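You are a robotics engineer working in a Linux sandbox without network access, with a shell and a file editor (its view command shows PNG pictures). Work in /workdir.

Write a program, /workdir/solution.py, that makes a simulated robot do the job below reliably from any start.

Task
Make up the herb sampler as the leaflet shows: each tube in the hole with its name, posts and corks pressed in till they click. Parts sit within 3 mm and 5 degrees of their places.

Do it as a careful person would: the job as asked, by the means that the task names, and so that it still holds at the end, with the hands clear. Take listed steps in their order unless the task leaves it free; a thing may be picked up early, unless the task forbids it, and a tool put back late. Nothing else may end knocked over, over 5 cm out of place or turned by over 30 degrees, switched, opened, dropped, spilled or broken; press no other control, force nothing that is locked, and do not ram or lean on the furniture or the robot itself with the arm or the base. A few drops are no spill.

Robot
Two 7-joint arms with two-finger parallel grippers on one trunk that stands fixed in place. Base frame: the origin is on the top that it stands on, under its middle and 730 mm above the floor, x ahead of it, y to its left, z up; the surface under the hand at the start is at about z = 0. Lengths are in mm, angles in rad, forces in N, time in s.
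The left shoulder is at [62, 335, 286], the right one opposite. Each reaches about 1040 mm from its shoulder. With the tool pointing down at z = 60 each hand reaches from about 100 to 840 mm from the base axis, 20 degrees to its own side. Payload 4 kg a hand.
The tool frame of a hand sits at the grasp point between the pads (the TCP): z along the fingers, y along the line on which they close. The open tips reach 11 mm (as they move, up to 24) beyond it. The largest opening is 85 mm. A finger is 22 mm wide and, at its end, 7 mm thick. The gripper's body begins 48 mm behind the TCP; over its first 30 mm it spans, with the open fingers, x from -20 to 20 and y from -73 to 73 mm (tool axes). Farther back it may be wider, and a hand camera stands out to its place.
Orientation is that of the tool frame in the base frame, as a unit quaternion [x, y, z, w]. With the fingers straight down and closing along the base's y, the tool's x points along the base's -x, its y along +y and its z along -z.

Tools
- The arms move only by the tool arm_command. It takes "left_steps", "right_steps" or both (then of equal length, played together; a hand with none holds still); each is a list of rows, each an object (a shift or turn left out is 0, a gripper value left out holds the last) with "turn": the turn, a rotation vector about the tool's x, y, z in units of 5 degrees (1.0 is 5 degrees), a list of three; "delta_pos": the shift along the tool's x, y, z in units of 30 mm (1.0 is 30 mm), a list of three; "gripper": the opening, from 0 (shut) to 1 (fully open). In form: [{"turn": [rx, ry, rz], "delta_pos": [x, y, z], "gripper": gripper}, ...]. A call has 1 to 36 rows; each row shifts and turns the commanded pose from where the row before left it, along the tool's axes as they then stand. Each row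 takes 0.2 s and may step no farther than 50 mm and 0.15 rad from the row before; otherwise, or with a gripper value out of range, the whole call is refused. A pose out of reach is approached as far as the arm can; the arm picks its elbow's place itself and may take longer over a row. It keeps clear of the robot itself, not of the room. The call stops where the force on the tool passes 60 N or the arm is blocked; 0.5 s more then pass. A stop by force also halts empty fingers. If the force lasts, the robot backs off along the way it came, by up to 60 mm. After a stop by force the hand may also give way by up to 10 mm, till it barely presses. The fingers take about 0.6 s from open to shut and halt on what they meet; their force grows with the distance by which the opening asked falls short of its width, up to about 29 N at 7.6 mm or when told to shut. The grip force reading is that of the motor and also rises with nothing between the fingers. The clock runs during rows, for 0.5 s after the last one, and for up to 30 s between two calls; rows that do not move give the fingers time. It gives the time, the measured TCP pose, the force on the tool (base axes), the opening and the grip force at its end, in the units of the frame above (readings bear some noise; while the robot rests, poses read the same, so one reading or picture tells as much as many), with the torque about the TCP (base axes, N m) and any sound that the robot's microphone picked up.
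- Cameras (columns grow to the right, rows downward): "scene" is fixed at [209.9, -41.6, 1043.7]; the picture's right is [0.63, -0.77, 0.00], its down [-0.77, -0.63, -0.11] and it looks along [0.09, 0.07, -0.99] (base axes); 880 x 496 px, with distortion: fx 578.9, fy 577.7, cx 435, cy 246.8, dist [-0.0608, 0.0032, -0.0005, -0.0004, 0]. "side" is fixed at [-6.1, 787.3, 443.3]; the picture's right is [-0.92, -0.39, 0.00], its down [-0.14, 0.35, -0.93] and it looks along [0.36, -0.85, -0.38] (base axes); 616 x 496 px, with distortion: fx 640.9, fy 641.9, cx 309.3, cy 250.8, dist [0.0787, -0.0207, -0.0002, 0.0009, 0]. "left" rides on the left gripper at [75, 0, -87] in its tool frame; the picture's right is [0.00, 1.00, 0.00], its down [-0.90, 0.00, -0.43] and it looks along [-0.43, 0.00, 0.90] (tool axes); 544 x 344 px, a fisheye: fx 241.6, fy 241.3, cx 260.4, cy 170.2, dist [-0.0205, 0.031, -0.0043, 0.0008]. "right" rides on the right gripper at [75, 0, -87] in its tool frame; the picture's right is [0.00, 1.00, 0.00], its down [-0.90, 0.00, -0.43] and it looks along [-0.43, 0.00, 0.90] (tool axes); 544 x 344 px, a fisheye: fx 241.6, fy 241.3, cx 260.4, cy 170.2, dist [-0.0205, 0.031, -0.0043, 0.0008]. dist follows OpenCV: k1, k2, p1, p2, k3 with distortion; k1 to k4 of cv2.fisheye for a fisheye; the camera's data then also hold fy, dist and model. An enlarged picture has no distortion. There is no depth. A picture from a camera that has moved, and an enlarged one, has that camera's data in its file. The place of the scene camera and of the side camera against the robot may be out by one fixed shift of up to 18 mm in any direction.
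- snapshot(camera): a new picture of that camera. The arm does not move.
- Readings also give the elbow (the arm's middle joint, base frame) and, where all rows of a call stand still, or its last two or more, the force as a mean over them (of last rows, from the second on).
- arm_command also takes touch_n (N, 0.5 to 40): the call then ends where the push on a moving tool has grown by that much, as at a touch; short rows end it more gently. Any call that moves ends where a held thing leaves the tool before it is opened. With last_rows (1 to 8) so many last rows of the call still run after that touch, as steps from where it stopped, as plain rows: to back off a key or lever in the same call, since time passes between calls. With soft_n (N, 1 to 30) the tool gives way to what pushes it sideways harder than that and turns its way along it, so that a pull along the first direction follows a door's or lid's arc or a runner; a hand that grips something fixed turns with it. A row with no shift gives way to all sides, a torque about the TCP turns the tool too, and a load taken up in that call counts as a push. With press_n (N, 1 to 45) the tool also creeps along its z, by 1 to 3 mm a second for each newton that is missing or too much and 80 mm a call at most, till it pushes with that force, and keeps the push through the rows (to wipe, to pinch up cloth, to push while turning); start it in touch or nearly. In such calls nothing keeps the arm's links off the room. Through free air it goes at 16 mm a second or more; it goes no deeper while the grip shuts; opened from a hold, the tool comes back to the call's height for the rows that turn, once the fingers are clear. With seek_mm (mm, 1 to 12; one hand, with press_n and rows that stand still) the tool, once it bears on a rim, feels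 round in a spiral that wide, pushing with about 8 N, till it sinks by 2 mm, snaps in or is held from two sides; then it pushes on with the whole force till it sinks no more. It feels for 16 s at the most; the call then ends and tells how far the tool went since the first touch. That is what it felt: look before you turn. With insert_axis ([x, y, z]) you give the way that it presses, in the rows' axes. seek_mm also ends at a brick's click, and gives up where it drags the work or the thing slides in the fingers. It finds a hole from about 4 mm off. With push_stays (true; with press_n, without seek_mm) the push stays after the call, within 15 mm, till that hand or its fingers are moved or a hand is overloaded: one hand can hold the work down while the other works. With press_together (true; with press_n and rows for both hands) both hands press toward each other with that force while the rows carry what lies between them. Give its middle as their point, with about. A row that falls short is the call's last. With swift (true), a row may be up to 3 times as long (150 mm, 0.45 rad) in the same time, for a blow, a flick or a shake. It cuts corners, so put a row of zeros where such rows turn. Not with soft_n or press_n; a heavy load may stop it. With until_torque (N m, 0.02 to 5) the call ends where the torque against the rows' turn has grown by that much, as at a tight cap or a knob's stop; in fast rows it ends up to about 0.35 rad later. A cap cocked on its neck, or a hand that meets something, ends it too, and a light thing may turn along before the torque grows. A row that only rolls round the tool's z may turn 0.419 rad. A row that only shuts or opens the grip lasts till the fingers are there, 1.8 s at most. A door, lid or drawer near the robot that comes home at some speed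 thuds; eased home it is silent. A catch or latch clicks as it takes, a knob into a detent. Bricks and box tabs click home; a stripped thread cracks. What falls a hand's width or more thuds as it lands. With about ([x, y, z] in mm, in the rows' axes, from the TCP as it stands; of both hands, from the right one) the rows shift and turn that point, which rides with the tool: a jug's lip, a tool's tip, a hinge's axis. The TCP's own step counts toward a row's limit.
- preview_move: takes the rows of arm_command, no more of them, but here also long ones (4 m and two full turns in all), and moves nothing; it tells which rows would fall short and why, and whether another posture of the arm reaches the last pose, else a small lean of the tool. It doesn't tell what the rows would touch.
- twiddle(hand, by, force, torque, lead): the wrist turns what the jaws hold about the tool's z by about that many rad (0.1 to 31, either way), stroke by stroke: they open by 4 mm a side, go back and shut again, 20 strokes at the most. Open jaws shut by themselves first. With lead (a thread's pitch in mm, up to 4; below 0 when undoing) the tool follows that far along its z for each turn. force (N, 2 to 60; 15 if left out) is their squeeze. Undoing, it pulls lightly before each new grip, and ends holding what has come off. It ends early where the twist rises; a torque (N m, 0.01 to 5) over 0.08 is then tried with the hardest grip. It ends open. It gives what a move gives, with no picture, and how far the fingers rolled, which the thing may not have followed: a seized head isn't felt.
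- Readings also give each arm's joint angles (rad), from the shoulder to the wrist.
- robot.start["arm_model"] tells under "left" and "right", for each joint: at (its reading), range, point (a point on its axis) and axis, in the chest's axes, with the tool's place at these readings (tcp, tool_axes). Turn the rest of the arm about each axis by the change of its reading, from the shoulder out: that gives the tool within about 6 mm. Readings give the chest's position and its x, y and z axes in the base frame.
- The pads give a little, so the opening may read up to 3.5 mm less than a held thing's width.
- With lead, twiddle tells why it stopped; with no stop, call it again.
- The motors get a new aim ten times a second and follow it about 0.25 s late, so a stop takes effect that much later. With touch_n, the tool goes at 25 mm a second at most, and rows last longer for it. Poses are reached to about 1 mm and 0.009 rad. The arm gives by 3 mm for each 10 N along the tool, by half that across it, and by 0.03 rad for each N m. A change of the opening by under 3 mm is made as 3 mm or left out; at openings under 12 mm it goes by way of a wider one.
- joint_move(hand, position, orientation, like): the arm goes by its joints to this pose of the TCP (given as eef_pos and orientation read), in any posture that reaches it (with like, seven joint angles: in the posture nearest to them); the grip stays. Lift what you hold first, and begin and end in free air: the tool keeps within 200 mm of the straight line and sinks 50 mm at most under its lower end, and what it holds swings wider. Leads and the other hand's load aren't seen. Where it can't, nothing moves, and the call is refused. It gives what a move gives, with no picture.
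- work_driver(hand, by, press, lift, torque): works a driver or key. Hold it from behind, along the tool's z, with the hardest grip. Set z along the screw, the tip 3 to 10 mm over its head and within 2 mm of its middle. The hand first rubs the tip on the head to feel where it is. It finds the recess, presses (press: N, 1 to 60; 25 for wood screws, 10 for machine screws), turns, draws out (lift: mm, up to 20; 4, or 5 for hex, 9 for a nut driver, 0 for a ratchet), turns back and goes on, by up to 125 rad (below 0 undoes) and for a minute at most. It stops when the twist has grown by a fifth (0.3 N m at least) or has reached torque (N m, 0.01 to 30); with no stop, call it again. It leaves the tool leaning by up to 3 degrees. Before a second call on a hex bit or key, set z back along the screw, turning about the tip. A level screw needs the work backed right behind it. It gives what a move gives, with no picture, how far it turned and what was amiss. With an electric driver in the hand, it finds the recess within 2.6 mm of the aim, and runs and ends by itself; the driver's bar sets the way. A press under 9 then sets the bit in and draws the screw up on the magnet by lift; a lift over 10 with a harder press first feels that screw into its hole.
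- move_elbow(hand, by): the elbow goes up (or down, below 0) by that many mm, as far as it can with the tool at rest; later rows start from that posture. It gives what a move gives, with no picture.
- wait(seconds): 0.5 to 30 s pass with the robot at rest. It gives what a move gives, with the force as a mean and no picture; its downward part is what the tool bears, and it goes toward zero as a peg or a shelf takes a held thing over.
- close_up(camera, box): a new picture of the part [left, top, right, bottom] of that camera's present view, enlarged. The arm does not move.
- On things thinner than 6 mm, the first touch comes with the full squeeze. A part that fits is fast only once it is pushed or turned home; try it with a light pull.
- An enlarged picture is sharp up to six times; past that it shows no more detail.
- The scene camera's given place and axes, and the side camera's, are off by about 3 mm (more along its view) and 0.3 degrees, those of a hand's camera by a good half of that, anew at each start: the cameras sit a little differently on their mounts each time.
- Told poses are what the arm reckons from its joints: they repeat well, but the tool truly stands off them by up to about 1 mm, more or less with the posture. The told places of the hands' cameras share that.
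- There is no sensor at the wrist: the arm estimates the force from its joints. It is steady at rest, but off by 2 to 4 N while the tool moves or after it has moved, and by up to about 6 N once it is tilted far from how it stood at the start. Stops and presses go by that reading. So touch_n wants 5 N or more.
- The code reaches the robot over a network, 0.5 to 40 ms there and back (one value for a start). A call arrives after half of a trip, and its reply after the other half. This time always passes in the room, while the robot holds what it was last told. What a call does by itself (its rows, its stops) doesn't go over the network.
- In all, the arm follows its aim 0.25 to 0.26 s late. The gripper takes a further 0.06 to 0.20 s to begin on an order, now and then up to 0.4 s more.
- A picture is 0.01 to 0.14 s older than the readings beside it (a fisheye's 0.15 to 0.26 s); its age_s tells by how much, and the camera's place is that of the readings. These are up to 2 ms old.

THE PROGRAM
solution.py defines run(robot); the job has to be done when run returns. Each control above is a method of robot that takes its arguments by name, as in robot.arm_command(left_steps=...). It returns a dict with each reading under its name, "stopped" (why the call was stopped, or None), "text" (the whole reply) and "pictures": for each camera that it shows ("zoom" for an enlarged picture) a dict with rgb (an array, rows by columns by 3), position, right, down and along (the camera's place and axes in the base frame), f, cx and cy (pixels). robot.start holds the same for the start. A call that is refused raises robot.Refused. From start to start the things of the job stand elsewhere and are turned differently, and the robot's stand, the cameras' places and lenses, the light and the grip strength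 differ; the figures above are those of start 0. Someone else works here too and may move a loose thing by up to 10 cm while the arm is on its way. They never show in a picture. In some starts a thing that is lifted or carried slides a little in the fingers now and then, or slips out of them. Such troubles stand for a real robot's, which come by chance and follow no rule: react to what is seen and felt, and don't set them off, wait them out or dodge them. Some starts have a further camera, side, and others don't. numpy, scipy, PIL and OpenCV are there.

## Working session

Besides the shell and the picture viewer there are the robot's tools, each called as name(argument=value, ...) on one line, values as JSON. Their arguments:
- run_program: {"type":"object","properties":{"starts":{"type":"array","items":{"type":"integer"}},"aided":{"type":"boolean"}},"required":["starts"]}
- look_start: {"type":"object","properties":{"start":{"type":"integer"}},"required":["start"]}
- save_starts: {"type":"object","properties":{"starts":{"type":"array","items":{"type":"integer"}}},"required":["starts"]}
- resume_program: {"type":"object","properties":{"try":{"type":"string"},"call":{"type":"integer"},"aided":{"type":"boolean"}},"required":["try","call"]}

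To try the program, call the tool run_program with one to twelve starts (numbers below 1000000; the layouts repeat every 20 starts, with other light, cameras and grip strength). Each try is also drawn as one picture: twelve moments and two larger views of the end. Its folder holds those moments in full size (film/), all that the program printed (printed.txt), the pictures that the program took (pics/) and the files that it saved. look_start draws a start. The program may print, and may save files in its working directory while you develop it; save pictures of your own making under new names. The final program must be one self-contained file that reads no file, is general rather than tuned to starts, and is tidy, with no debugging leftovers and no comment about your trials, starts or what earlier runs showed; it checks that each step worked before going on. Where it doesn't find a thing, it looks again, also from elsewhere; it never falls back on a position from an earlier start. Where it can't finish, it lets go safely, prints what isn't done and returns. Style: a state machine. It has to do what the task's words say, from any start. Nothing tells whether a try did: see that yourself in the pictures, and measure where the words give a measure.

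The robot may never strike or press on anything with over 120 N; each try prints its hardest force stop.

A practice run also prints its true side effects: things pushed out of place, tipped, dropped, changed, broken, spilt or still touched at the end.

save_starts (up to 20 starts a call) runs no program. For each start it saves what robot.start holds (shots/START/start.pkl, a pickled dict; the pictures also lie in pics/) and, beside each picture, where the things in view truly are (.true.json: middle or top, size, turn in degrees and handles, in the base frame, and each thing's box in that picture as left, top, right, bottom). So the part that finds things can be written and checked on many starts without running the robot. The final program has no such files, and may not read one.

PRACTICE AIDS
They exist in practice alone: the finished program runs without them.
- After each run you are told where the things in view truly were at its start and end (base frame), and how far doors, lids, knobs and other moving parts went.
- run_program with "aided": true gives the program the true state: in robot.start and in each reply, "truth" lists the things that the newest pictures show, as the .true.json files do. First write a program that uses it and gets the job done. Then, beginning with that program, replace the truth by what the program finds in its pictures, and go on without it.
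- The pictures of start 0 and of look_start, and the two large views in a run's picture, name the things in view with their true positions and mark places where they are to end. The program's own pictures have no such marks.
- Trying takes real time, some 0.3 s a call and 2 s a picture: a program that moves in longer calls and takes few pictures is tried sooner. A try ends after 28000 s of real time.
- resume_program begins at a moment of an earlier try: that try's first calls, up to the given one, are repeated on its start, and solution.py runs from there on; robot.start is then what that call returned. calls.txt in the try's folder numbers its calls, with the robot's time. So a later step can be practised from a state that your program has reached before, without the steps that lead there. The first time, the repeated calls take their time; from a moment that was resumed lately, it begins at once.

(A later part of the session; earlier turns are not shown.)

```bash
cd /workdir && cat src/f_job.py
```

```text
# ---------------------------------------------------------------- the job

FOUND, CONFIRMED = 0.46, 0.43       # least scores of a part from afar and from close by
RACK_FOUND = 0.52
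MOST_TROUBLES, MOST_ROUNDS = 30, 150
POKES = [0 * X] + [radius * heading(yaw) for radius, step in ((1.2, 90), (2.4, 45))
                   for yaw in range(0, 360, step)]


class Job:
    """The state machine. Each state is a method that returns the next state.

    set_up -> survey -> calibrate -> choose -> approach -> grasp -> carry -> insert -> press
    and back to choose, till nothing is left: -> finish. A part that needs another grasp goes
    carry -> set_down -> choose, one that is missing choose -> search, and any trouble
    recover -> survey.
    """

    def __init__(self, robot):
        self.robot, self.room = robot, Room()
        self.room.arms = [Arm(robot, name, self.room) for name in ('left', 'right')]
        self.planner = Planner(self.room)
        self.arm = self.room.arms[0]
        self.scene_fix, self.palettes = Pose(), {}
        self.plan = self.placing = self.part = self.origin = None
        self.doubts = []        # things that were not there on a closer look
        self.lenience = 0.0     # how much lower a score will do, once the search has failed
        self.hint = None        # where a missing part is likely to be
        self.searched = self.inspected = self.grasped = False
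        self.troubles = self.rounds = self.looks = self.misses = 0

    def run(self):
        state = self.set_up
        while state and self.troubles < MOST_TROUBLES + 3:
            try:
                state = state()
            except (Trouble, self.robot.Refused) as trouble:
                print(f'{state.__name__}: {trouble}')
                if isinstance(trouble, Dropped):
                    self.hint = trouble.thing.pose.p
                self.troubles += 1
                state = self.recover if self.troubles < MOST_TROUBLES else self.finish
        for shape, seats in SEATS.items():
            left = len(seats) - sum(thing.done for thing in self.room.all(shape))
            if left:
                print(f'Not done: {left} of {len(seats)} {shape.name}s not in place.')

    # -- helpers

    def use(self, arm):
        """Go on with an arm while the other one stands aside."""
        if arm is not self.arm:
            self.arm.park()
        self.arm = arm
        return arm

    def park_both(self):
        for arm in sorted(self.room.arms, key=lambda arm: arm is not self.arm):
            arm.park()

    def scene_pictures(self):
        self.park_both()
        picture = self.robot.snapshot(camera='scene')['pictures']['scene']
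        return picture, overview(self.robot, View(picture))

    def missing(self, shape):
        held = sum(arm.load is not None and arm.load.shape is shape for arm in self.room.arms)
        return len(SEATS[shape]) - len(self.room.all(shape)) - held

    def due(self):
        """The parts whose turn it is."""
        for shape in SEATS:
            things = [thing for thing in self.room.all(shape)
                      if not thing.done and self.room.free_seats(shape, thing)]
            if things or shape in (POST, RAIL) and self.missing(shape):
                return things
        return []

    def take_stock(self, view, camera, area, lying_tubes):
        """Add the missing parts that a picture shows in an area."""
        room, found = self.room, []
        for shape in (RAIL, TUBE, POST, CORK):
            if self.missing(shape):
                others = [thing for thing in room.things if (shape, thing.shape) != (TUBE, CUP)]
                templates = TEMPLATES[shape][:None if lying_tubes or shape is not TUBE else 1]
                for thing in candidates(view, room, templates, area, max(1.2, shape.size / 55),
                                        self.missing(shape) + 5, others):
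                    thing = self.palettes[camera].judged(view, thing)
                    thing.score -= 0.25 * sum(doubt.shape is shape and
                                              norm(doubt.pose.p - thing.pose.p) < 12
                                              for doubt in self.doubts)
                    found.append(thing)
            if shape is not POST:
                for thing in sorted(found, key=lambda thing: -thing.score):
                    others = [other for other in room.things
                              if (thing.shape, other.shape) != (TUBE, CUP)]
                    if (thing.score > FOUND - self.lenience + 0.2 * (shape is RAIL) and self.missing(thing.shape)
                            and not explained(view, thing, others)):
                        room.things.append(thing)
                found = []

    def name_tubes(self):
        """Pair the tubes that aren't in place with the labels of their colours."""
        placed = {tube.seat for tube in self.room.all(TUBE) if tube.done}
        herbs = [number for number in range(len(TUBE_HOLES)) if number not in placed]
        tubes = [tube for tube in self.room.all(TUBE) + [self.arm.load]
                 if tube and tube.shape is TUBE and not tube.done]
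        if tubes:
            for i, j in zip(*linear_sum_assignment([tube.hues[herbs] ** 2 for tube in tubes])):
                tubes[i].herb = herbs[j]

    def recognise(self, view, thing):
        """The part that a close look shows at or near where a thing was thought to be."""
        shape = thing.shape
        turn = min(4, 150 / shape.size)
        ways = freedoms([2.5 * X, 2.5 * Y, 0.4 * UP], [turn * UP])
        guesses = [fit([view], thing, ways, 6)]
        if thing.seat is None and (shape is CORK or guesses[0].score < 0.6):
            others = [other for other in self.room.things
                      if other is not thing and other.shape is not CUP]
            guesses += candidates(view, self.room, TEMPLATES[shape], around(thing.pose.p, 22),
                                  max(0.8, shape.size / 80), 2, others)
        ways = freedoms([X, Y, 0.4 * UP], [0.5 * turn * UP])
        return best_of(self.palettes[self.arm.name].judged(view, fit([view], guess, ways, 2))
                       for guess in guesses)

    def held(self):
        return self.arm.load.at(self.arm.pose @ self.arm.load.pose)

    def measure_load(self):
        """See how the part sits in the fingers: it may have slid down or swung round."""
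        arm = self.arm
        view = arm.look([self.held(), self.held().at(self.held().pose.moved(-20 * UP))], 12)
        held, (x, y, z) = self.held(), arm.pose.R.T
        turn = min(3, 120 / held.shape.size)

        def tried(pose, size):
            ways = freedoms([size * x, 0.4 * y, size * z], [size * turn * y, 0.3 * x, 0.3 * z])
            return fit([view], held.at(pose), ways, 3 * size)
        stayed = tried(held.pose, 1)
        poses = [held.pose.moved(-slide * UP) for slide in (0, 7, 14, 21, 28)]
        if stayed.score < CONFIRMED:
            poses += [pose.moved(0, np.radians(k * turn) * y)
                      for pose in poses[:3] for k in (-12, -6, 6, 12)]
        slid = best_of(tried(pose, 2.5) for pose in poses)
        seen = tried(slid.pose, 1) if slid.score > stayed.score + 0.04 else stayed
        if seen.score > 0.35:
            arm.load = seen.at(arm.pose.inverse() @ seen.pose)

    def aim(self):
        """Where the held part has to go, as the camera of its hand sees the rack."""
        room, held, number = self.room, self.held(), self.placing.seat
        base = rack_seen(self.arm.look(room.rack(), 8), room, 5, [held])
        if base.score < RACK_FOUND:
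            raise Trouble('the rack is not where it was')
        turn = base.pose.R @ room.base.pose.R.T
        room.move_rack(base.pose)
        place = room.seat(held.shape, number).p
        if held.shape is CORK:
            place = self.tube_mouth(number) + (CORK.top - HANDLING[CORK].sink + 0.5) * UP
        return Pose(place, turn @ self.placing.target.R)

    def tube_mouth(self, number):
        """A tube has some play in the rack: see where its mouth is."""
        tube = next(tube for tube in self.room.all(TUBE) if tube.seat == number)
        hiding = balls_of([self.held()] + [part for part in self.room.rack()[1:] if part is not tube])
        view = self.arm.look([Thing(CORK, tube.pose.moved(z * UP)) for z in (28, 48)], 8)
        swings = [np.r_[v, np.cross(UP, v) / TUBE.top] for v in (X, Y)]
        seen = fit([view], tube, np.vstack([freedoms([0.5 * X, 0.5 * Y, 0.4 * UP]), swings]), 4, hiding)
        if seen.score < 0.3:
            raise Trouble('the tube for the cork is not in sight')
        return seen.pose.world(TUBE.top * UP)

    def check_seat(self, shape, number):
        """Bring what is believed of a seat into line with a close look at it."""
        room, arm = self.room, self.arm
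        part = next((thing for thing in room.all(shape) if thing.seat == number), None)
        if not (shape in (RAIL, TUBE) if part else
                self.missing(shape) and number in room.free_seats(shape)):
            return
        seated = Thing(shape, room.seat(shape, number), seat=number)
        view = arm.look([seated], 16)
        hiding = balls_of(thing for thing in room.rack() if thing is not part and
                          (thing.shape is not TUBE or thing.seat != number or shape is RAIL))
        turn = min(1.5, 100 / shape.size)
        ways = freedoms([1.2 * X, 1.2 * Y, 2 * UP], [turn * X, turn * Y])
        home, *high = (fit([view], seated.at(seated.pose.moved(lift * UP)), ways, 5, hiding)
                       for lift in (0, 6, 12))
        seen = self.palettes[arm.name].judged(view, best_of(
            [replace(home, score=home.score + 0.03)] + high))
        if part:
            room.things.remove(part)
        if seen.score > CONFIRMED - 0.1 * bool(part):
            sits = seen.pose.p[2] - seated.pose.p[2] < 3
            herb = shape is TUBE and (part.herb if part else np.argmin(seen.hues))
            room.things.append(replace(seen, pose=seated.pose if sits else seen.pose, herb=herb,
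                                       done=sits and (shape is RAIL or shape is TUBE and herb == number)))

    def let_go(self, pose, seat=None, done=False):
        """Open the hand, note where the part now is, and rise clear of it."""
        arm = self.arm
        self.part, arm.load = replace(arm.load, pose=pose, seat=seat, done=done), None
        self.room.things.append(self.part)
        arm.grip(HANDLING[self.part.shape].width + WIDE_GAP)
        arm.rise(50)
        self.part.done |= seat is not None and self.heard_click()

    def heard_click(self):
        clicked, self.room.clicked = self.room.clicked, False
        return clicked

    # -- states

    def set_up(self):
        """Find the board with its cups and rings, the leaflet and the base."""
        room, pictures = self.room, self.scene_pictures()
        board = find_board(*map(View, pictures))
        if not board or board.score < FOUND:
            raise Trouble('the board is not in sight')
        self.scene_fix = Pose((BOARD.top - board.pose.p[2]) * UP)
        lens, whole = (View(picture, self.scene_fix) for picture in pictures)
        room.board = board = board.at(self.scene_fix @ board.pose)
        base = best_of(candidates(whole, room, TEMPLATES[BASE], WORK_AREA, 2.5, 3))
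        leaflet = find_leaflet(lens, board)
        if not base or base.score < RACK_FOUND:
            raise Trouble('the base is not in sight')
        room.base = max((base, base.at(base.pose @ Pose(R=leaning(180)))),
                        key=lambda turned: np.ptp(Palette(whole, turned).labels))
        room.things = [room.base] + [leaflet] * bool(leaflet) + [
            Thing(shape, board.pose @ Pose([*place, BOARD.top + shape.top]))
            for shape, places in ((CUP, CUP_PLACES), (RING, RING_PLACES)) for place in places]
        self.palettes['scene'] = Palette(whole, room.base)
        self.take_stock(whole, 'scene', WORK_AREA, False)
        return self.calibrate

    def survey(self):
        """Find the rack and the loose parts anew."""
        room = self.room
        whole = View(self.scene_pictures()[1], self.scene_fix)
        base = find_rack(whole, room, 130)
        if base.score > RACK_FOUND:
            room.move_rack(base.pose)
        before = [thing for thing in room.things if thing.shape in SEATS and thing.seat is None]
        room.things = [thing for thing in room.things if thing not in before]
        self.take_stock(whole, 'scene', WORK_AREA, True)
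        for new, old in itertools.product(room.all(POST), before):
            if old.shape is POST and new.seat is None and norm(new.pose.p - old.pose.p) < 20:
                new.pose, new.top_known = same_way_up(new.pose, old.pose), old.top_known
        self.searched = self.inspected = False
        return self.calibrate

    def calibrate(self):
        """Learn from views of the base how each hand's camera sits, and from the board how far
        the scene camera is out."""
        room = self.room
        for arm in [arm for arm in room.arms if arm.name not in self.palettes]:
            self.use(arm)
            arm.mount_error, tools, sightings = Pose(), [], []
            for yaw in (0, np.copysign(90, arm.rest[1]), 180):
                arm.travel(Pose(room.base.pose.p + [30, 0, 160], tool_axes(yaw)), FULL_OPENING)
                view = arm.look([room.base], 30)
                base = find_rack(view, room, 36)
                base = fit([view], base, freedoms(4 * np.eye(3), 0.3 * np.eye(3)), 8)
                if base.score < 0.6:
                    raise Trouble('the base is not where it was')
                tools.append(arm.pose)
                sightings.append(base.pose)
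            arm.mount_error = mount_error(tools, sightings)
            bases = [tool @ arm.mount_error @ tool.inverse() @ seen
                     for tool, seen in zip(tools, sightings)]
            if max(norm(base.p - bases[-1].p) for base in bases) > 2.5:
                raise Trouble('the base moved while it was measured')
            view, board = arm.look(), room.board
            for reach in (24, 5):
                board = fit([view], board, freedoms([reach / 2 * X, reach / 2 * Y], [0.3 * UP]), reach)
            shift = Pose(board.pose.p - room.board.pose.p)
            self.scene_fix, room.board = shift @ self.scene_fix, board
            for thing in room.things:
                thing.pose = shift @ thing.pose
            room.move_rack(Pose([*bases[-1].p[:2], room.base.pose.p[2]],
                                leaning(azimuth(bases[-1].R[:, 0]))))
            self.palettes[arm.name] = Palette(arm.look([room.base]), room.base)
        return self.choose

    def choose(self):
        """Pick the next part, the hand and the grasp."""
        room = self.room
        self.name_tubes()
        self.rounds += 1
        if self.rounds > MOST_ROUNDS:
            return self.finish
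        if self.arm.load:
            return self.carry
        due, missing = self.due(), any(map(self.missing, SEATS))
        new_stage = not due or self.part and self.part.shape is not due[0].shape
        if not self.inspected and (new_stage or missing and not self.searched):
            return self.inspect
        if missing and not self.searched:
            return self.search
        if not due and missing and self.lenience < 0.1:
            self.lenience, self.doubts = self.lenience + 0.05, []
            return self.survey
        if not due:
            return self.finish
        for self.part in due:
            if self.part.shape in (POST, CORK) and self.part.seat is not None and (
                    self.part.pose.axis[2] > 0):
                return self.press
        self.plan = self.planner.best_grasp(due) or self.planner.clearing(due)
        if not self.plan:
            raise Trouble(f'there is no way to grasp a {due[0].shape.name}')
        self.looks = self.misses = 0
        return self.approach

    def inspect(self):
        """See from the side whether the parts in the rack sit right, and whether a missing one
        has come to lie in its seat."""
        room, arm = self.room, self.arm
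        if self.grasped:
            tools = [Pose(room.base.pose.world(80 * UP), room.base.pose.R @ tool_axes(yaw, -15)) @
                     Pose([25, 0, -135]) for yaw in (90, -90)]
            arm.travel(tools[np.argmin(arm.costs(tools, FULL_OPENING))], FULL_OPENING)
            base = rack_seen(arm.look(room.rack()), room, 5)
            if base.score < RACK_FOUND:
                raise Trouble('the rack is not where it was')
            room.move_rack(base.pose)
            for shape, seats in SEATS.items():
                for number in range(len(seats)):
                    self.check_seat(shape, number)
        self.inspected = True
        return self.choose

    def search(self):
        """Look for missing parts with the hands' cameras, the likeliest places first."""
        room = self.room
        if self.hint is None:
            self.hint = room.board.pose.world([260 if self.missing(TUBE) else -260, 0, 0])
        middles = room.board.pose.world(list(itertools.product((-400, -140, 120, 380), (70, -130), [0])))
        for middle in sorted([self.hint, *middles], key=lambda p: norm((p - self.hint)[:2])):
            arm = self.use(min(room.arms, key=lambda arm: norm(arm.rest - middle)))
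            tool = arm.pick_yaw(np.r_[middle[:2], 300])
            arm.travel(tool @ Pose(-25 * X), FULL_OPENING)
            frame = Thing(Plate('area', (260, 260, 40)), Pose([*middle[:2], 20]))
            self.take_stock(arm.look([frame]), arm.name, around(middle, 135), True)
            if not any(map(self.missing, SEATS)):
                break
        self.hint, self.searched = None, True
        return self.choose

    def approach(self):
        """Hover over the part, measure it, and plan the grasp again."""
        arm, thing = self.use(self.plan.arm), self.plan.thing
        arm.travel(self.plan.back(HOVER), self.plan.opening)
        view = arm.look([thing], 28)
        seen = self.recognise(view, thing)
        if seen.score < CONFIRMED - self.lenience:
            self.doubts.append(thing)
            self.hint, thing.seat = thing.pose.p, None
            raise Trouble(f'the {thing.shape.name} is not where it was')
        thing.pose = same_way_up(seen.pose, thing.pose) if thing.shape is POST else seen.pose
        thing.hues = seen.hues
        self.name_tubes()
        self.plan = self.planner.best_grasp([thing])
        if not self.plan:
            return self.choose
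        self.looks += 1
        gap, angle = self.plan.arm.pose.apart(self.plan.back(HOVER))
        return self.grasp if self.looks > 2 or gap < 40 and angle < 35 else self.approach

    def grasp(self):
        """Go in along the fingers, shut them and lift the part."""
        plan = self.plan
        arm, handling = self.use(plan.arm), HANDLING[plan.thing.shape]
        self.grasped, self.inspected, self.room.clicked = True, False, False
        arm.travel(plan.back(HOVER), plan.opening)
        arm.move(plan.back(32))
        if arm.feel(plan.tool, 10, 4) and norm(arm.pose.p - plan.tool.p) > 2.5:
            arm.shunned.append(plan.tool)
            arm.move(plan.back(HOVER))
            raise Trouble(f'the fingers met something on the way to the {plan.thing.shape.name}')
        tool = arm.pose
        arm.grip(0)
        if not -4.5 < arm.opening - handling.width < 3:
            arm.grip(plan.opening)
            arm.move(plan.back(HOVER))
            raise Trouble(f'the fingers did not get hold of the {plan.thing.shape.name}')
        place = tool.local(plan.thing.pose.p) * [1, 0, 1]
        arm.load = replace(plan.load, pose=Pose(place, plan.load.pose.R), seat=None)
        arm.load_width = arm.opening
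        self.room.things.remove(plan.thing)
        self.origin = self.held().pose
        arm.rise(45)
        if plan.thing.shape is POST and plan.thing.seat is not None and rack_seen(
                arm.look(self.room.rack()), self.room, 5, [self.held()]).score < 0.3:
            arm.feel(tool, 8, 2)
            self.let_go(self.room.seat(POST, plan.thing.seat), plan.thing.seat, True)
            raise Trouble('the post is fast after all: the base came up with it')
        return self.carry

    def carry(self):
        """Bring the part to above where it goes, and see how it sits in the fingers."""
        arm = self.arm
        self.placing = (self.planner.best_placing(arm, self.misses > 3) or
                        Placing(0, self.origin, None))
        tool = self.placing.target @ arm.load.pose.inverse()
        above, beside = (40, 0) if self.placing.seat is None else HANDLING[arm.load.shape].outlook
        arm.travel(tool.moved(above * UP + np.copysign(beside, tool.R[0, 1]) * tool.R[:, 1]))
        before = arm.load.pose
        self.measure_load()
        if max(before.apart(arm.load.pose)) > 6:
            return self.choose
        return self.set_down if self.placing.seat is None else self.insert

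    def set_down(self):
        """Put the part on a free spot, to take it anew."""
        arm = self.arm
        tool = self.placing.target @ arm.load.pose.inverse()
        arm.move(tool.moved(12 * UP))
        arm.feel(tool.moved(-0.5 * UP), 7, 1.5)
        self.let_go(self.placing.target)
        return self.choose

    def insert(self):
        """Lower the part into its seat; where it lands on the rim, try a little to the side."""
        arm, shape, number = self.arm, self.arm.load.shape, self.placing.seat
        handling = HANDLING[shape]
        home = self.aim() @ arm.load.pose.inverse()
        arm.move(home.moved((handling.sink + 18) * UP))
        for offset in POKES[:1 + 4 * self.misses]:
            aimed = home.moved(offset)
            for height in (9, 3):
                arm.move(aimed.moved((handling.sink + height) * UP))
            short = arm.push(aimed, handling.push)
            if self.room.clicked or -4 < short < handling.slack:
                self.let_go(self.room.seat(shape, number), number, shape in (RAIL, TUBE))
                return self.choose
            arm.move(aimed.moved((handling.sink + 9) * UP))
            if short < 0:
                break
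        self.misses += 1
        return self.choose

    def press(self):
        """Press a post or a cork with the shut fingers till it clicks. A post that won't click
        stands upside down."""
        arm, part = self.arm, self.part
        place = part.pose.p + (part.shape.top + fingertip(0)) * UP
        tool = arm.pick_yaw(place + 20 * UP).moved(-20 * UP)
        arm.travel(tool.moved(25 * UP), 0)
        for force in (24,) if part.shape is POST else (26, 36):
            arm.move(tool.moved(8 * UP))
            there = arm.push(tool, force) > -5
            if self.room.clicked or not there:
                break
        arm.rise(40)
        if there and self.heard_click():
            part.done = True
        elif there and part.shape is POST:
            part.pose, part.top_known = part.pose @ Pose(R=leaning(0, 180)), True
        else:
            self.room.things.remove(part)
            raise Trouble(f'the {part.shape.name} did not click')
        return self.choose

    def recover(self):
        """Get clear of everything and look again."""
        arm = self.arm
        if not arm.load:
            arm.grip(min(arm.opening + WIDE_GAP, FULL_OPENING))
        if arm.pose.p[2] < 200:
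            arm.rise(60)
        return self.survey if self.room.base else self.set_up

    def finish(self):
        """Put back what a hand still holds, and take the hands away."""
        arm = self.arm
        if arm.load:
            if self.troubles <= MOST_TROUBLES:
                arm.travel((self.origin @ arm.load.pose.inverse()).moved(45 * UP))
            arm.feel(arm.pose.moved(-arm.pose.p[2] * UP), 8, 3)
            self.let_go(self.held().pose)
        self.park_both()
        return None


def run(robot):
    Job(robot).run()
```

```bash
cd /workdir && cat src/c_arm.py
```

```text
# ---------------------------------------------------------------- arms

FULL_OPENING = 85.0
ROW_SHIFT, ROW_TURN, MOST_ROWS = 45.0, 0.14, 36
HIGH_UP, LINK_RADIUS, ELBOW_RADIUS = 330.0, 80.0, 72.0


class Dropped(Trouble):
    """The held part has left the fingers."""

    def __init__(self, thing):
        super().__init__(f'a {thing.shape.name} slipped out of the fingers')
        self.thing = thing


def tool_axes(yaw, tilt=0.0):
    """The tool with its camera toward the heading yaw + 180 and its wrist leaning toward yaw."""
    return leaning(yaw, tilt) @ np.diag([-1.0, 1.0, -1.0])


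def tool_angles(R):
    yaw = azimuth(R[:, 1]) - 90
    return yaw, np.degrees(np.arctan2(-R[:, 2] @ heading(yaw), -R[2, 2]))


def fingertip(opening):
    """How far the fingertips reach beyond the TCP."""
    return np.sqrt(57.15 ** 2 - (opening / 2 - 5.9) ** 2) - 32.85


def hand_balls(opening):
    """Fingers, body, camera and wrist as balls (x, y, z, radius) in the tool's axes."""
    y, tip = opening / 2, fingertip(opening)
    side = [(x, y + 3.5, tip - back, 3.5) for x in (-8.5, 0, 8.5) for back in (2.5, 9, 16, 23, 30)]
    for sign in (-1, 1):
        side += [(11 * sign, y + 8, tip - 45, 9), (5 * sign, y + 23, tip - 52, 11),
                 (11 * sign, y / 2 + 10, tip / 2 - 61, 9)]
    side += [(0, y / 2 + 42, tip / 2 - 64, 15), (0, 55, -80, 17), (0, 20, -72, 24),
             (48, 24, -175, 33)]
    middle = [(81, 0, -100, 27), (55, 0, -125, 20)] + [(0, 0, -z, 48) for z in range(112, 320, 33)]
    return np.vstack([side, np.array(side) * [1, -1, 1, 1], middle])


def carried(balls, places, axes):
    """The balls for each of many tool poses."""
    centres = places[:, None] + balls[:, :3] @ axes.transpose(0, 2, 1)
    return np.dstack([centres, np.tile(balls[:, 3], (len(places), 1))])


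def stacked(poses):
    return np.array([pose.p for pose in poses]), np.array([pose.R for pose in poses])


def in_steps(poses, step=ROW_SHIFT):
    """The way on from the first pose through the others, in steps that one row can take."""
    path = []
    for here, there in zip(poses, poses[1:]):
        turn, shift = rotation_vector(there.R @ here.R.T), there.p - here.p
        count = max(1, int(np.ceil(max(norm(shift) / step, norm(turn) / ROW_TURN))))
        path += [here.moved(share * shift, share * turn) for share in np.arange(1, count + 1) / count]
    return path


def plumb_line(start, end):
    """The poses after one pose on the way up or down to another."""
    count = int(np.ceil((norm(end.p - start.p) - 1) / 40))
    return [Pose(p, end.R) for p in np.linspace(start.p, end.p, count + 1)[1:]]


class Chain:
    """The joints of one arm."""
    UPPER, FORE, WRIST = 420.8, 314.4, 309.5

    def __init__(self, model, chest):
        self.model, self.chest, self.limits = model, chest, np.array(model['range'])
        points, axes, tool = self.forward(np.zeros(7))
        self.signs = np.sign(axes[:, 1:].sum(1))
        self.shoulder = np.r_[points[0, :2], points[1, 2]]
        self.stretched = tool.R

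    def forward(self, joints):
        """A point on each joint's axis, these axes, and the tool's pose."""
        model, moved, points, axes = self.model, Pose(self.chest), [], []
        for angle, point, axis in zip(joints - model['at'], model['point'], model['axis']):
            points.append(moved.world(point))
            axes.append(moved.R @ axis)
            moved = moved @ Pose(point, rotation(angle * unit(axis))) @ Pose(-np.array(point))
        tool = moved @ Pose(model['tcp'], np.array(model['tool_axes']).T)
        return np.array(points), np.array(axes), tool

    def elbows_along(self, joints, poses):
        """Where the elbow goes while the joints follow tool poses with the least motion."""
        points, axes, tool = self.forward(joints)
        elbows = []
        for pose in poses:
            slopes = np.c_[np.cross(axes, tool.p - points), axes].T
            gap = np.r_[pose.p - tool.p, rotation_vector(pose.R @ tool.R.T)]
            joints = joints + np.linalg.pinv(slopes) @ gap
            points, axes, tool = self.forward(joints)
            elbows.append(points[3])
        return np.array(elbows)

    def postures(self, places, axes):
        """For each tool pose the joint angles with the elbow at its highest, and that elbow."""
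        wrists = places - self.WRIST * axes[:, :, 2]
        span, chord = norm(wrists - self.shoulder)[:, None], unit(wrists - self.shoulder)
        hinge = unit(np.cross(UP, chord))
        along = np.clip((span ** 2 + self.UPPER ** 2 - self.FORE ** 2) / (2 * span * self.UPPER),
                        -1, 1)
        upper = along * chord + np.sqrt(1 - along ** 2) * np.cross(chord, hinge)
        elbows = self.shoulder + self.UPPER * upper
        fore = unit(wrists - elbows)
        first, second = (np.stack([np.cross(hinge, z), hinge, z], -1) for z in (upper, fore))
        shoulder = self.euler(first, (upper * chord)[:, :2].sum(1))
        bend = np.arccos(np.clip((upper * fore).sum(1), -1, 1))
        wrist = self.euler(second.swapaxes(1, 2) @ axes @ self.stretched.T, 1)
        return np.c_[shoulder, bend, wrist] * self.signs, elbows

    @staticmethod
    def euler(M, sense):
        """Turns about z, y and z again that make up M, the middle one of the given sense."""
        sign = np.where(sense < 0, -1, 1)
        return np.stack([np.arctan2(sign * M[..., 1, 2], sign * M[..., 0, 2]),
                         sign * np.arccos(np.clip(M[..., 2, 2], -1, 1)),
                         np.arctan2(sign * M[..., 2, 1], -sign * M[..., 2, 0])], -1)

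    def leeway(self, joints):
        """How far postures are from the joints' ends and from the arm's dead points."""
        ends = np.minimum(joints - self.limits[:, 0], self.limits[:, 1] - joints).min(1)
        return np.min([ends, abs(joints[:, 3]) - 0.4, abs(joints[:, 5]) - 0.2], axis=0)

    def link_balls(self, elbows, places, axes):
        """The upper arm and the forearm as balls, for each of many tool poses."""
        share, wrists = np.linspace(0, 1, 5)[:, None, None], places - self.WRIST * axes[:, :, 2]
        centres = np.vstack([elbows + 0.6 * share[1:] * (self.shoulder - elbows),
                             elbows + share * (wrists - elbows)]).swapaxes(0, 1)
        return np.dstack([centres, np.full(centres.shape[:2], LINK_RADIUS)])


class Room:
    """Where everything is, and what the arms have to keep clear of."""
    FAR_WALL, RIGHT_WALL = 410.0, 680.0     # from the board's middle
    MAST = np.array([(-0.19 * z, 0, z, 35 if z < 750 else 90) for z in range(50, 850, 90)])

    def __init__(self):
        self.things, self.arms, self.board, self.base = [], [], None, None
        self.clicked = False

    def all(self, shape):
        return [thing for thing in self.things if thing.shape is shape]

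    def rack(self):
        return [self.base] + [thing for thing in self.things if thing.seat is not None]

    def move_rack(self, pose):
        change = pose @ self.base.pose.inverse()
        for thing in self.rack():
            thing.pose = change @ thing.pose

    def seat(self, shape, number):
        """Where a part is to end."""
        x, z = SEATS[shape][number]
        return self.base.pose @ Pose([x, 0, z])

    def free_seats(self, shape, but=None):
        taken = {thing.seat for thing in self.all(shape) if thing is not but}
        numbers = [number for number in range(len(SEATS[shape])) if number not in taken]
        if shape is CORK:
            return [tube.seat for tube in self.all(TUBE) if tube.done and tube.seat in numbers]
        return numbers

    def inside(self, points):
        """How far points lie within the board's edges, seen from above."""
        return (BOARD.half - abs(self.board.pose.local(points)))[..., :2].min(-1)

    def clearance(self, balls, skip=()):
        """The least gap between each set of balls and the loose things, 40 mm at most."""
        centres, radii = balls[..., :3], balls[..., 3]
        gaps = np.full(radii.shape, 40.0)
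        for thing in self.things:
            if thing not in skip:
                near = norm(centres - thing.pose.p) - radii < thing.shape.size + 40
                gaps[near] = np.minimum(gaps[near], thing.distance(centres[near]) - radii[near])
        return gaps.min(-1)

    def fixed_clearance(self, balls, arm):
        """The same for the table, the board, the walls, the mast and the other arm."""
        centres = balls[..., :3]
        gaps = centres[..., 2]
        if self.board:
            x, y, _ = np.moveaxis(self.board.pose.local(centres), -1, 0)
            gaps = np.min([gaps, self.board.distance(centres), x + self.RIGHT_WALL,
                           y + self.FAR_WALL], axis=0)
        for ball in np.vstack([self.MAST] + [a.bulk for a in self.arms if a is not arm]):
            gaps = np.minimum(gaps, norm(centres - ball[:3]) - ball[3])
        return (gaps - balls[..., 3]).min(-1)


class Arm:
    """One arm with its gripper and camera."""

    def __init__(self, robot, name, room):
        self.robot, self.name, self.room = robot, name, room
        self.chain = Chain(robot.start['arm_model'][name], robot.start['chest position'])
        self.load = None        # the held part, its pose in the tool's axes
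        self.load_width = 0.0
        self.shunned = []       # tool poses that did not work
        self.read(robot.start)
        self.stay()
        self.lens = robot.start['pictures'][name]
        self.lens_pose = self.pose
        self.mount_error = Pose()
        self.rest = np.array([380, np.copysign(460, self.chain.shoulder[1]), 300])

    def read(self, reply):
        def value(key):
            return np.array(reply[f'{self.name}_{key}'], float)
        self.pose = Pose(value('eef_pos'), Rotation.from_quat(value('orientation')).as_matrix())
        self.joints, self.elbow = value('joint angles'), value('elbow')
        self.opening = float(value('gripper_width'))
        self.room.clicked |= any(text.startswith('heard') and ('snap' in text or 'click' in text)
                                 for text in reply.get('text', '').splitlines())

    def balls(self, pose=None):
        return carried(hand_balls(self.opening), *stacked([pose or self.pose]))[0]

    def stay(self):
        """Note the room that the arm takes up while the other one works."""
        spine = self.pose.world([(0, 0, -z) for z in (30, 130, 220, Chain.WRIST)])
        self.bulk = np.vstack([np.c_[spine, [95, 115, 80, 70]],
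                               self.chain.link_balls(self.elbow[None], *stacked([self.pose]))[0]])

    # -- moving

    def command(self, rows, **options):
        reply = self.robot.arm_command(**{f'{self.name}_steps': rows}, **options)
        self.read(reply)
        stopped = reply['stopped'] or ''
        if self.load and ('left the tool' in stopped or self.opening < self.load_width - 5):
            lost, self.load = self.load, None
            raise Dropped(lost.at(self.pose @ lost.pose))
        return stopped

    def rows(self, path):
        return [{'delta_pos': (here.local(there.p) / 30).tolist(),
                 'turn': (np.degrees(rotation_vector(here.R.T @ there.R)) / 5).tolist()}
                for here, there in zip([self.pose] + path, path)]

    def elbow_fits(self, elbows):
        return self.room.fixed_clearance(np.c_[elbows, [ELBOW_RADIUS] * len(elbows)][:, None],
                                         self) > 0

    def checked_rows(self, poses, step):
        """The rows through poses, unless they lead down and bring the elbow to a wall."""
        path = in_steps([self.pose, *poses], step)
        if path[-1].p[2] < self.pose.p[2] - 5 and not self.elbow_fits(
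                self.chain.elbows_along(self.joints, path)).all():
            self.shunned.append(path[-1])
            raise Trouble(f'there is no room for the {self.name} elbow')
        return self.rows(path)

    def move(self, *poses, opening=None):
        """Straight from pose to pose, through free air."""
        rows = self.checked_rows(poses, ROW_SHIFT)
        if opening is not None:
            rows[0]['gripper'] = opening / FULL_OPENING
        for first in range(0, len(rows), MOST_ROWS):
            stopped = self.command(rows[first:first + MOST_ROWS])
            if stopped:
                raise Trouble(f'the {self.name} arm stopped: {stopped}')
        if self.pose.apart(poses[-1])[0] > 3:
            self.command(self.rows(in_steps([self.pose, poses[-1]]))[:MOST_ROWS])

    def rise(self, height):
        self.move(self.pose.moved(height * UP))

    def feel(self, goal, force, step):
        """Slowly toward a pose; tells whether the tool met something on the way."""
        step = max(step, norm(goal.p - self.pose.p) / (MOST_ROWS - 1))
        return bool(self.command(self.checked_rows([goal], step), touch_n=force))

    def push(self, goal, force):
        """Down to a pose and on against what is there, till the push has grown to a force.
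        Returns how far above the pose the tool ends."""
        self.feel(goal.moved(-(3 + 0.45 * force) * UP), force, 1.4)
        return self.pose.p[2] - goal.p[2]

    def grip(self, opening):
        self.command([{'gripper': opening / FULL_OPENING}])

    def posture_at(self, pose):
        return self.chain.postures(*stacked([pose]))[0][0]

    def swing(self, goal):
        """To a pose by the joints, into the posture that the plans count on."""
        try:
            self.read(self.robot.joint_move(
                hand=self.name, position=goal.p.tolist(), like=self.posture_at(goal).tolist(),
                orientation=Rotation.from_matrix(goal.R).as_quat().tolist()))
        except self.robot.Refused:
            return False
        return True

    def follow(self, path, opening=None):
        """Along closely spaced poses. Left to itself the elbow drifts aside, so the arm stops
        to raise it again. Tells whether it got to the end."""
        while path:
            places, axes = stacked([self.pose] + path)
            tops = self.chain.postures(places, axes)[1]
            if norm(tops[0] - self.elbow) > 50:
                self.read(self.robot.move_elbow(hand=self.name, by=tops[0, 2] - self.elbow[2] + 40))
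            elbows = self.chain.elbows_along(self.joints, path)
            fits = self.elbow_fits(elbows)
            if not fits[0]:
                return False
            count = max(1, np.argmin(np.r_[fits & (norm(elbows - tops[1:]) < 100), False]))
            self.move(*path[:count], opening=opening)
            path = path[count:]
        return True

    def glide(self, goal, opening):
        """Up or down, level over whatever is in the way, and down; tells whether it got there."""
        for across in itertools.islice(self.paths(goal, max(opening or 0, self.opening)), 4):
            if self.can_follow(across + [goal]):
                if (self.follow(plumb_line(self.pose, across[0])) and
                        self.follow(across[1:], opening)):
                    self.follow(plumb_line(across[-1], goal))
                break
        return self.is_at(goal)

    def travel(self, goal, opening=None):
        if not (self.glide(goal, opening) or self.detour(goal) and self.glide(goal, opening)):
            self.shunned.append(goal)
            raise Trouble(f'the {self.name} arm did not get to {goal.p.round()}')

    def park(self):
        """Out of the way of the other arm and of the scene camera."""
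        if abs(self.posture_at(self.pose) - self.joints).max() > 1.8:
            self.detour(self.pick_yaw(self.rest))
        if norm(self.pose.p - self.rest) > 40:
            self.travel(self.pick_yaw(self.rest))
        self.stay()

    def is_at(self, goal):
        gap, angle = self.pose.apart(goal)
        return gap < 5 and angle < 3

    def can_follow(self, path):
        rows = self.rows(in_steps([self.pose] + path))
        try:
            reply = self.robot.preview_move(**{f'{self.name}_steps': rows[:MOST_ROWS]})
        except self.robot.Refused:
            return False
        return 'would fall short' not in reply['text']

    def detour(self, goal):
        """High up, then by the joints to above the goal; tells whether it got there."""
        start, above = (Pose([*pose.p[:2], max(pose.p[2], HIGH_UP)], pose.R)
                        for pose in (self.pose, goal))
        self.move(start)
        if self.swing(above):
            return True
        self.move(Pose(start.p, tool_axes(tool_angles(start.R)[0])))
        upright = Pose(above.p, tool_axes(tool_angles(goal.R)[0]))
        return self.swing(upright) or self.swing(self.pick_yaw(self.rest)) and self.swing(upright)

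    # -- planning

    def paths(self, goal, opening):
        """Clear level ways to above a pose, those that dip below the hand last."""
        (yaw, tilt), (end_yaw, end_tilt) = tool_angles(self.pose.R), tool_angles(goal.R)
        short = wrap(end_yaw - yaw)
        level = max(self.pose.p[2], goal.p[2])
        heights = np.r_[level:max(level, HIGH_UP) + 1:25, level - 40:goal.p[2]:-40]
        for height, (turn, upright) in itertools.product(
                heights, ((short, False), (short, True), (short - np.copysign(360, short), True))):
            first = np.r_[self.pose.p[:2], height, yaw, tilt]
            last = np.r_[goal.p[:2], height, yaw + turn, end_tilt]
            stops = [first] + [np.r_[end[:4], 0] for end in (first, last) if upright] + [last]
            steps = [first]
            for a, b in zip(stops, stops[1:]):
                count = 1 + int(max(norm(b[:3] - a[:3]) / 42, norm(b[3:] - a[3:]) / 7.5))
                steps += list(np.linspace(a, b, count + 1)[1:])
            across = [Pose(step[:3], tool_axes(*step[3:])) for step in steps]
            if self.is_clear(across, goal, opening):
                yield across

    def is_clear(self, across, goal, opening):
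        up, down = plumb_line(self.pose, across[0]), plumb_line(across[-1], goal)
        between = [Pose((a.p + b.p) / 2, a.R) for a, b in zip(across, across[1:])]
        places, axes = stacked(up + across + down)
        joints, elbows = self.chain.postures(places, axes)
        joints[:, 6] = np.unwrap(np.r_[self.joints[6], joints[:, 6]])[1:]
        leeway, lean = self.chain.leeway(joints), joints[:, 1] * self.chain.signs[1]
        if (leeway.min() < min(leeway[0] - 0.02, 0.03) or leeway[-1] < 0 or
                lean.min() < min(lean[len(up)], lean[-1], 0) - 0.25):
            return False
        hand = hand_balls(opening)
        balls = np.hstack([carried(hand, places, axes), self.chain.link_balls(elbows, places, axes)])
        if min(self.room.clearance(balls).min(), self.room.fixed_clearance(balls, self).min()) < 0:
            return False
        balls = carried(np.vstack([hand, self.load.balls()]) if self.load else hand,
                        *stacked(across + between))
        return min(self.room.clearance(balls).min(),
                   self.room.fixed_clearance(balls, self).min()) > 14

    def costs(self, poses, opening, skip=(), back=None, lowest=0, least_gap=1.5):
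        """How awkward each tool pose is, infinite where it can't be taken. The hand comes in
        along its fingers from a distance back, or else from above."""
        places, axes = stacked(poses)
        entries = places + (50 * UP if back is None else -back * axes[:, :, 2])
        stages = places, entries, entries * [1, 1, 0] + self.rest * UP
        joints, elbows = zip(*(self.chain.postures(stage, axes) for stage in stages))
        leeway = np.minimum(*map(self.chain.leeway, joints[:2]))
        ok = (leeway > 0.1) & (np.ptp([posture[:, 6] for posture in joints], axis=0) < 2)
        costs = np.full(len(poses), np.inf)
        if ok.any():
            links = np.hstack([self.chain.link_balls(elbow, stage, axes)[ok]
                               for elbow, stage in zip(elbows, stages)])
            *hand, overhead = (carried(hand_balls(opening), stage[ok], axes[ok])
                               for stage in (0.6 * places + 0.4 * entries, *stages))
            gap = self.room.clearance(np.hstack(hand + [links]), skip)
            berth = self.room.fixed_clearance(np.hstack([links, overhead]), self)
            free = (gap > least_gap) & (berth > 20)
            free &= self.room.fixed_clearance(np.hstack(hand), self) > lowest
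            costs[ok] = np.where(free, 3 * ramp(1 - gap / 12) + 10 * ramp(1 - berth / 90), np.inf)
        for pose in self.shunned:
            costs += 10 * (norm(places - pose.p) < 120) * (axes[:, :, 2] @ pose.axis > 0.93)
        across = -np.sign(self.rest[1]) * (places[:, 1] - 0.6 * Chain.WRIST * axes[:, 1, 2])
        backward = np.maximum(0.25 - joints[0][:, 1] * self.chain.signs[1], 0)
        return costs + 15 * ramp(0.5 - leeway) + 1.2 * ramp(across / 100) + 4 * backward

    def effort(self, poses):
        """How far the joints have to go to each pose."""
        return norm(self.chain.postures(*stacked(poses))[0] - self.joints)

    def pick_yaw(self, place):
        """The handiest upright tool pose at a place."""
        poses = [Pose(place, tool_axes(yaw)) for yaw in range(0, 360, 15)]
        return poses[np.argmin(self.costs(poses, self.opening) + 0.2 * self.effort(poses))]

    # -- looking

    def look(self, things=(), margin=10.0):
        """An enlarged picture of things and of margin mm around them, or else the whole view."""
        self.read(self.robot.wait(seconds=0.5))
        lens = View(self.lens, self.pose @ self.lens_pose.inverse())
        if len(things):
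            points = np.vstack([thing.outline(lens.pose.p, 5)[0] for thing in things])
            picture = enlarged(self.robot, self.name, lens, points, margin)
        else:
            picture = self.robot.snapshot(camera=self.name)['pictures'][self.name]
        balls = self.balls()
        return View(picture, self.pose @ self.mount_error @ self.pose.inverse(),
                    balls[norm(balls[:, :3] - lens.pose.p) > 45])
```

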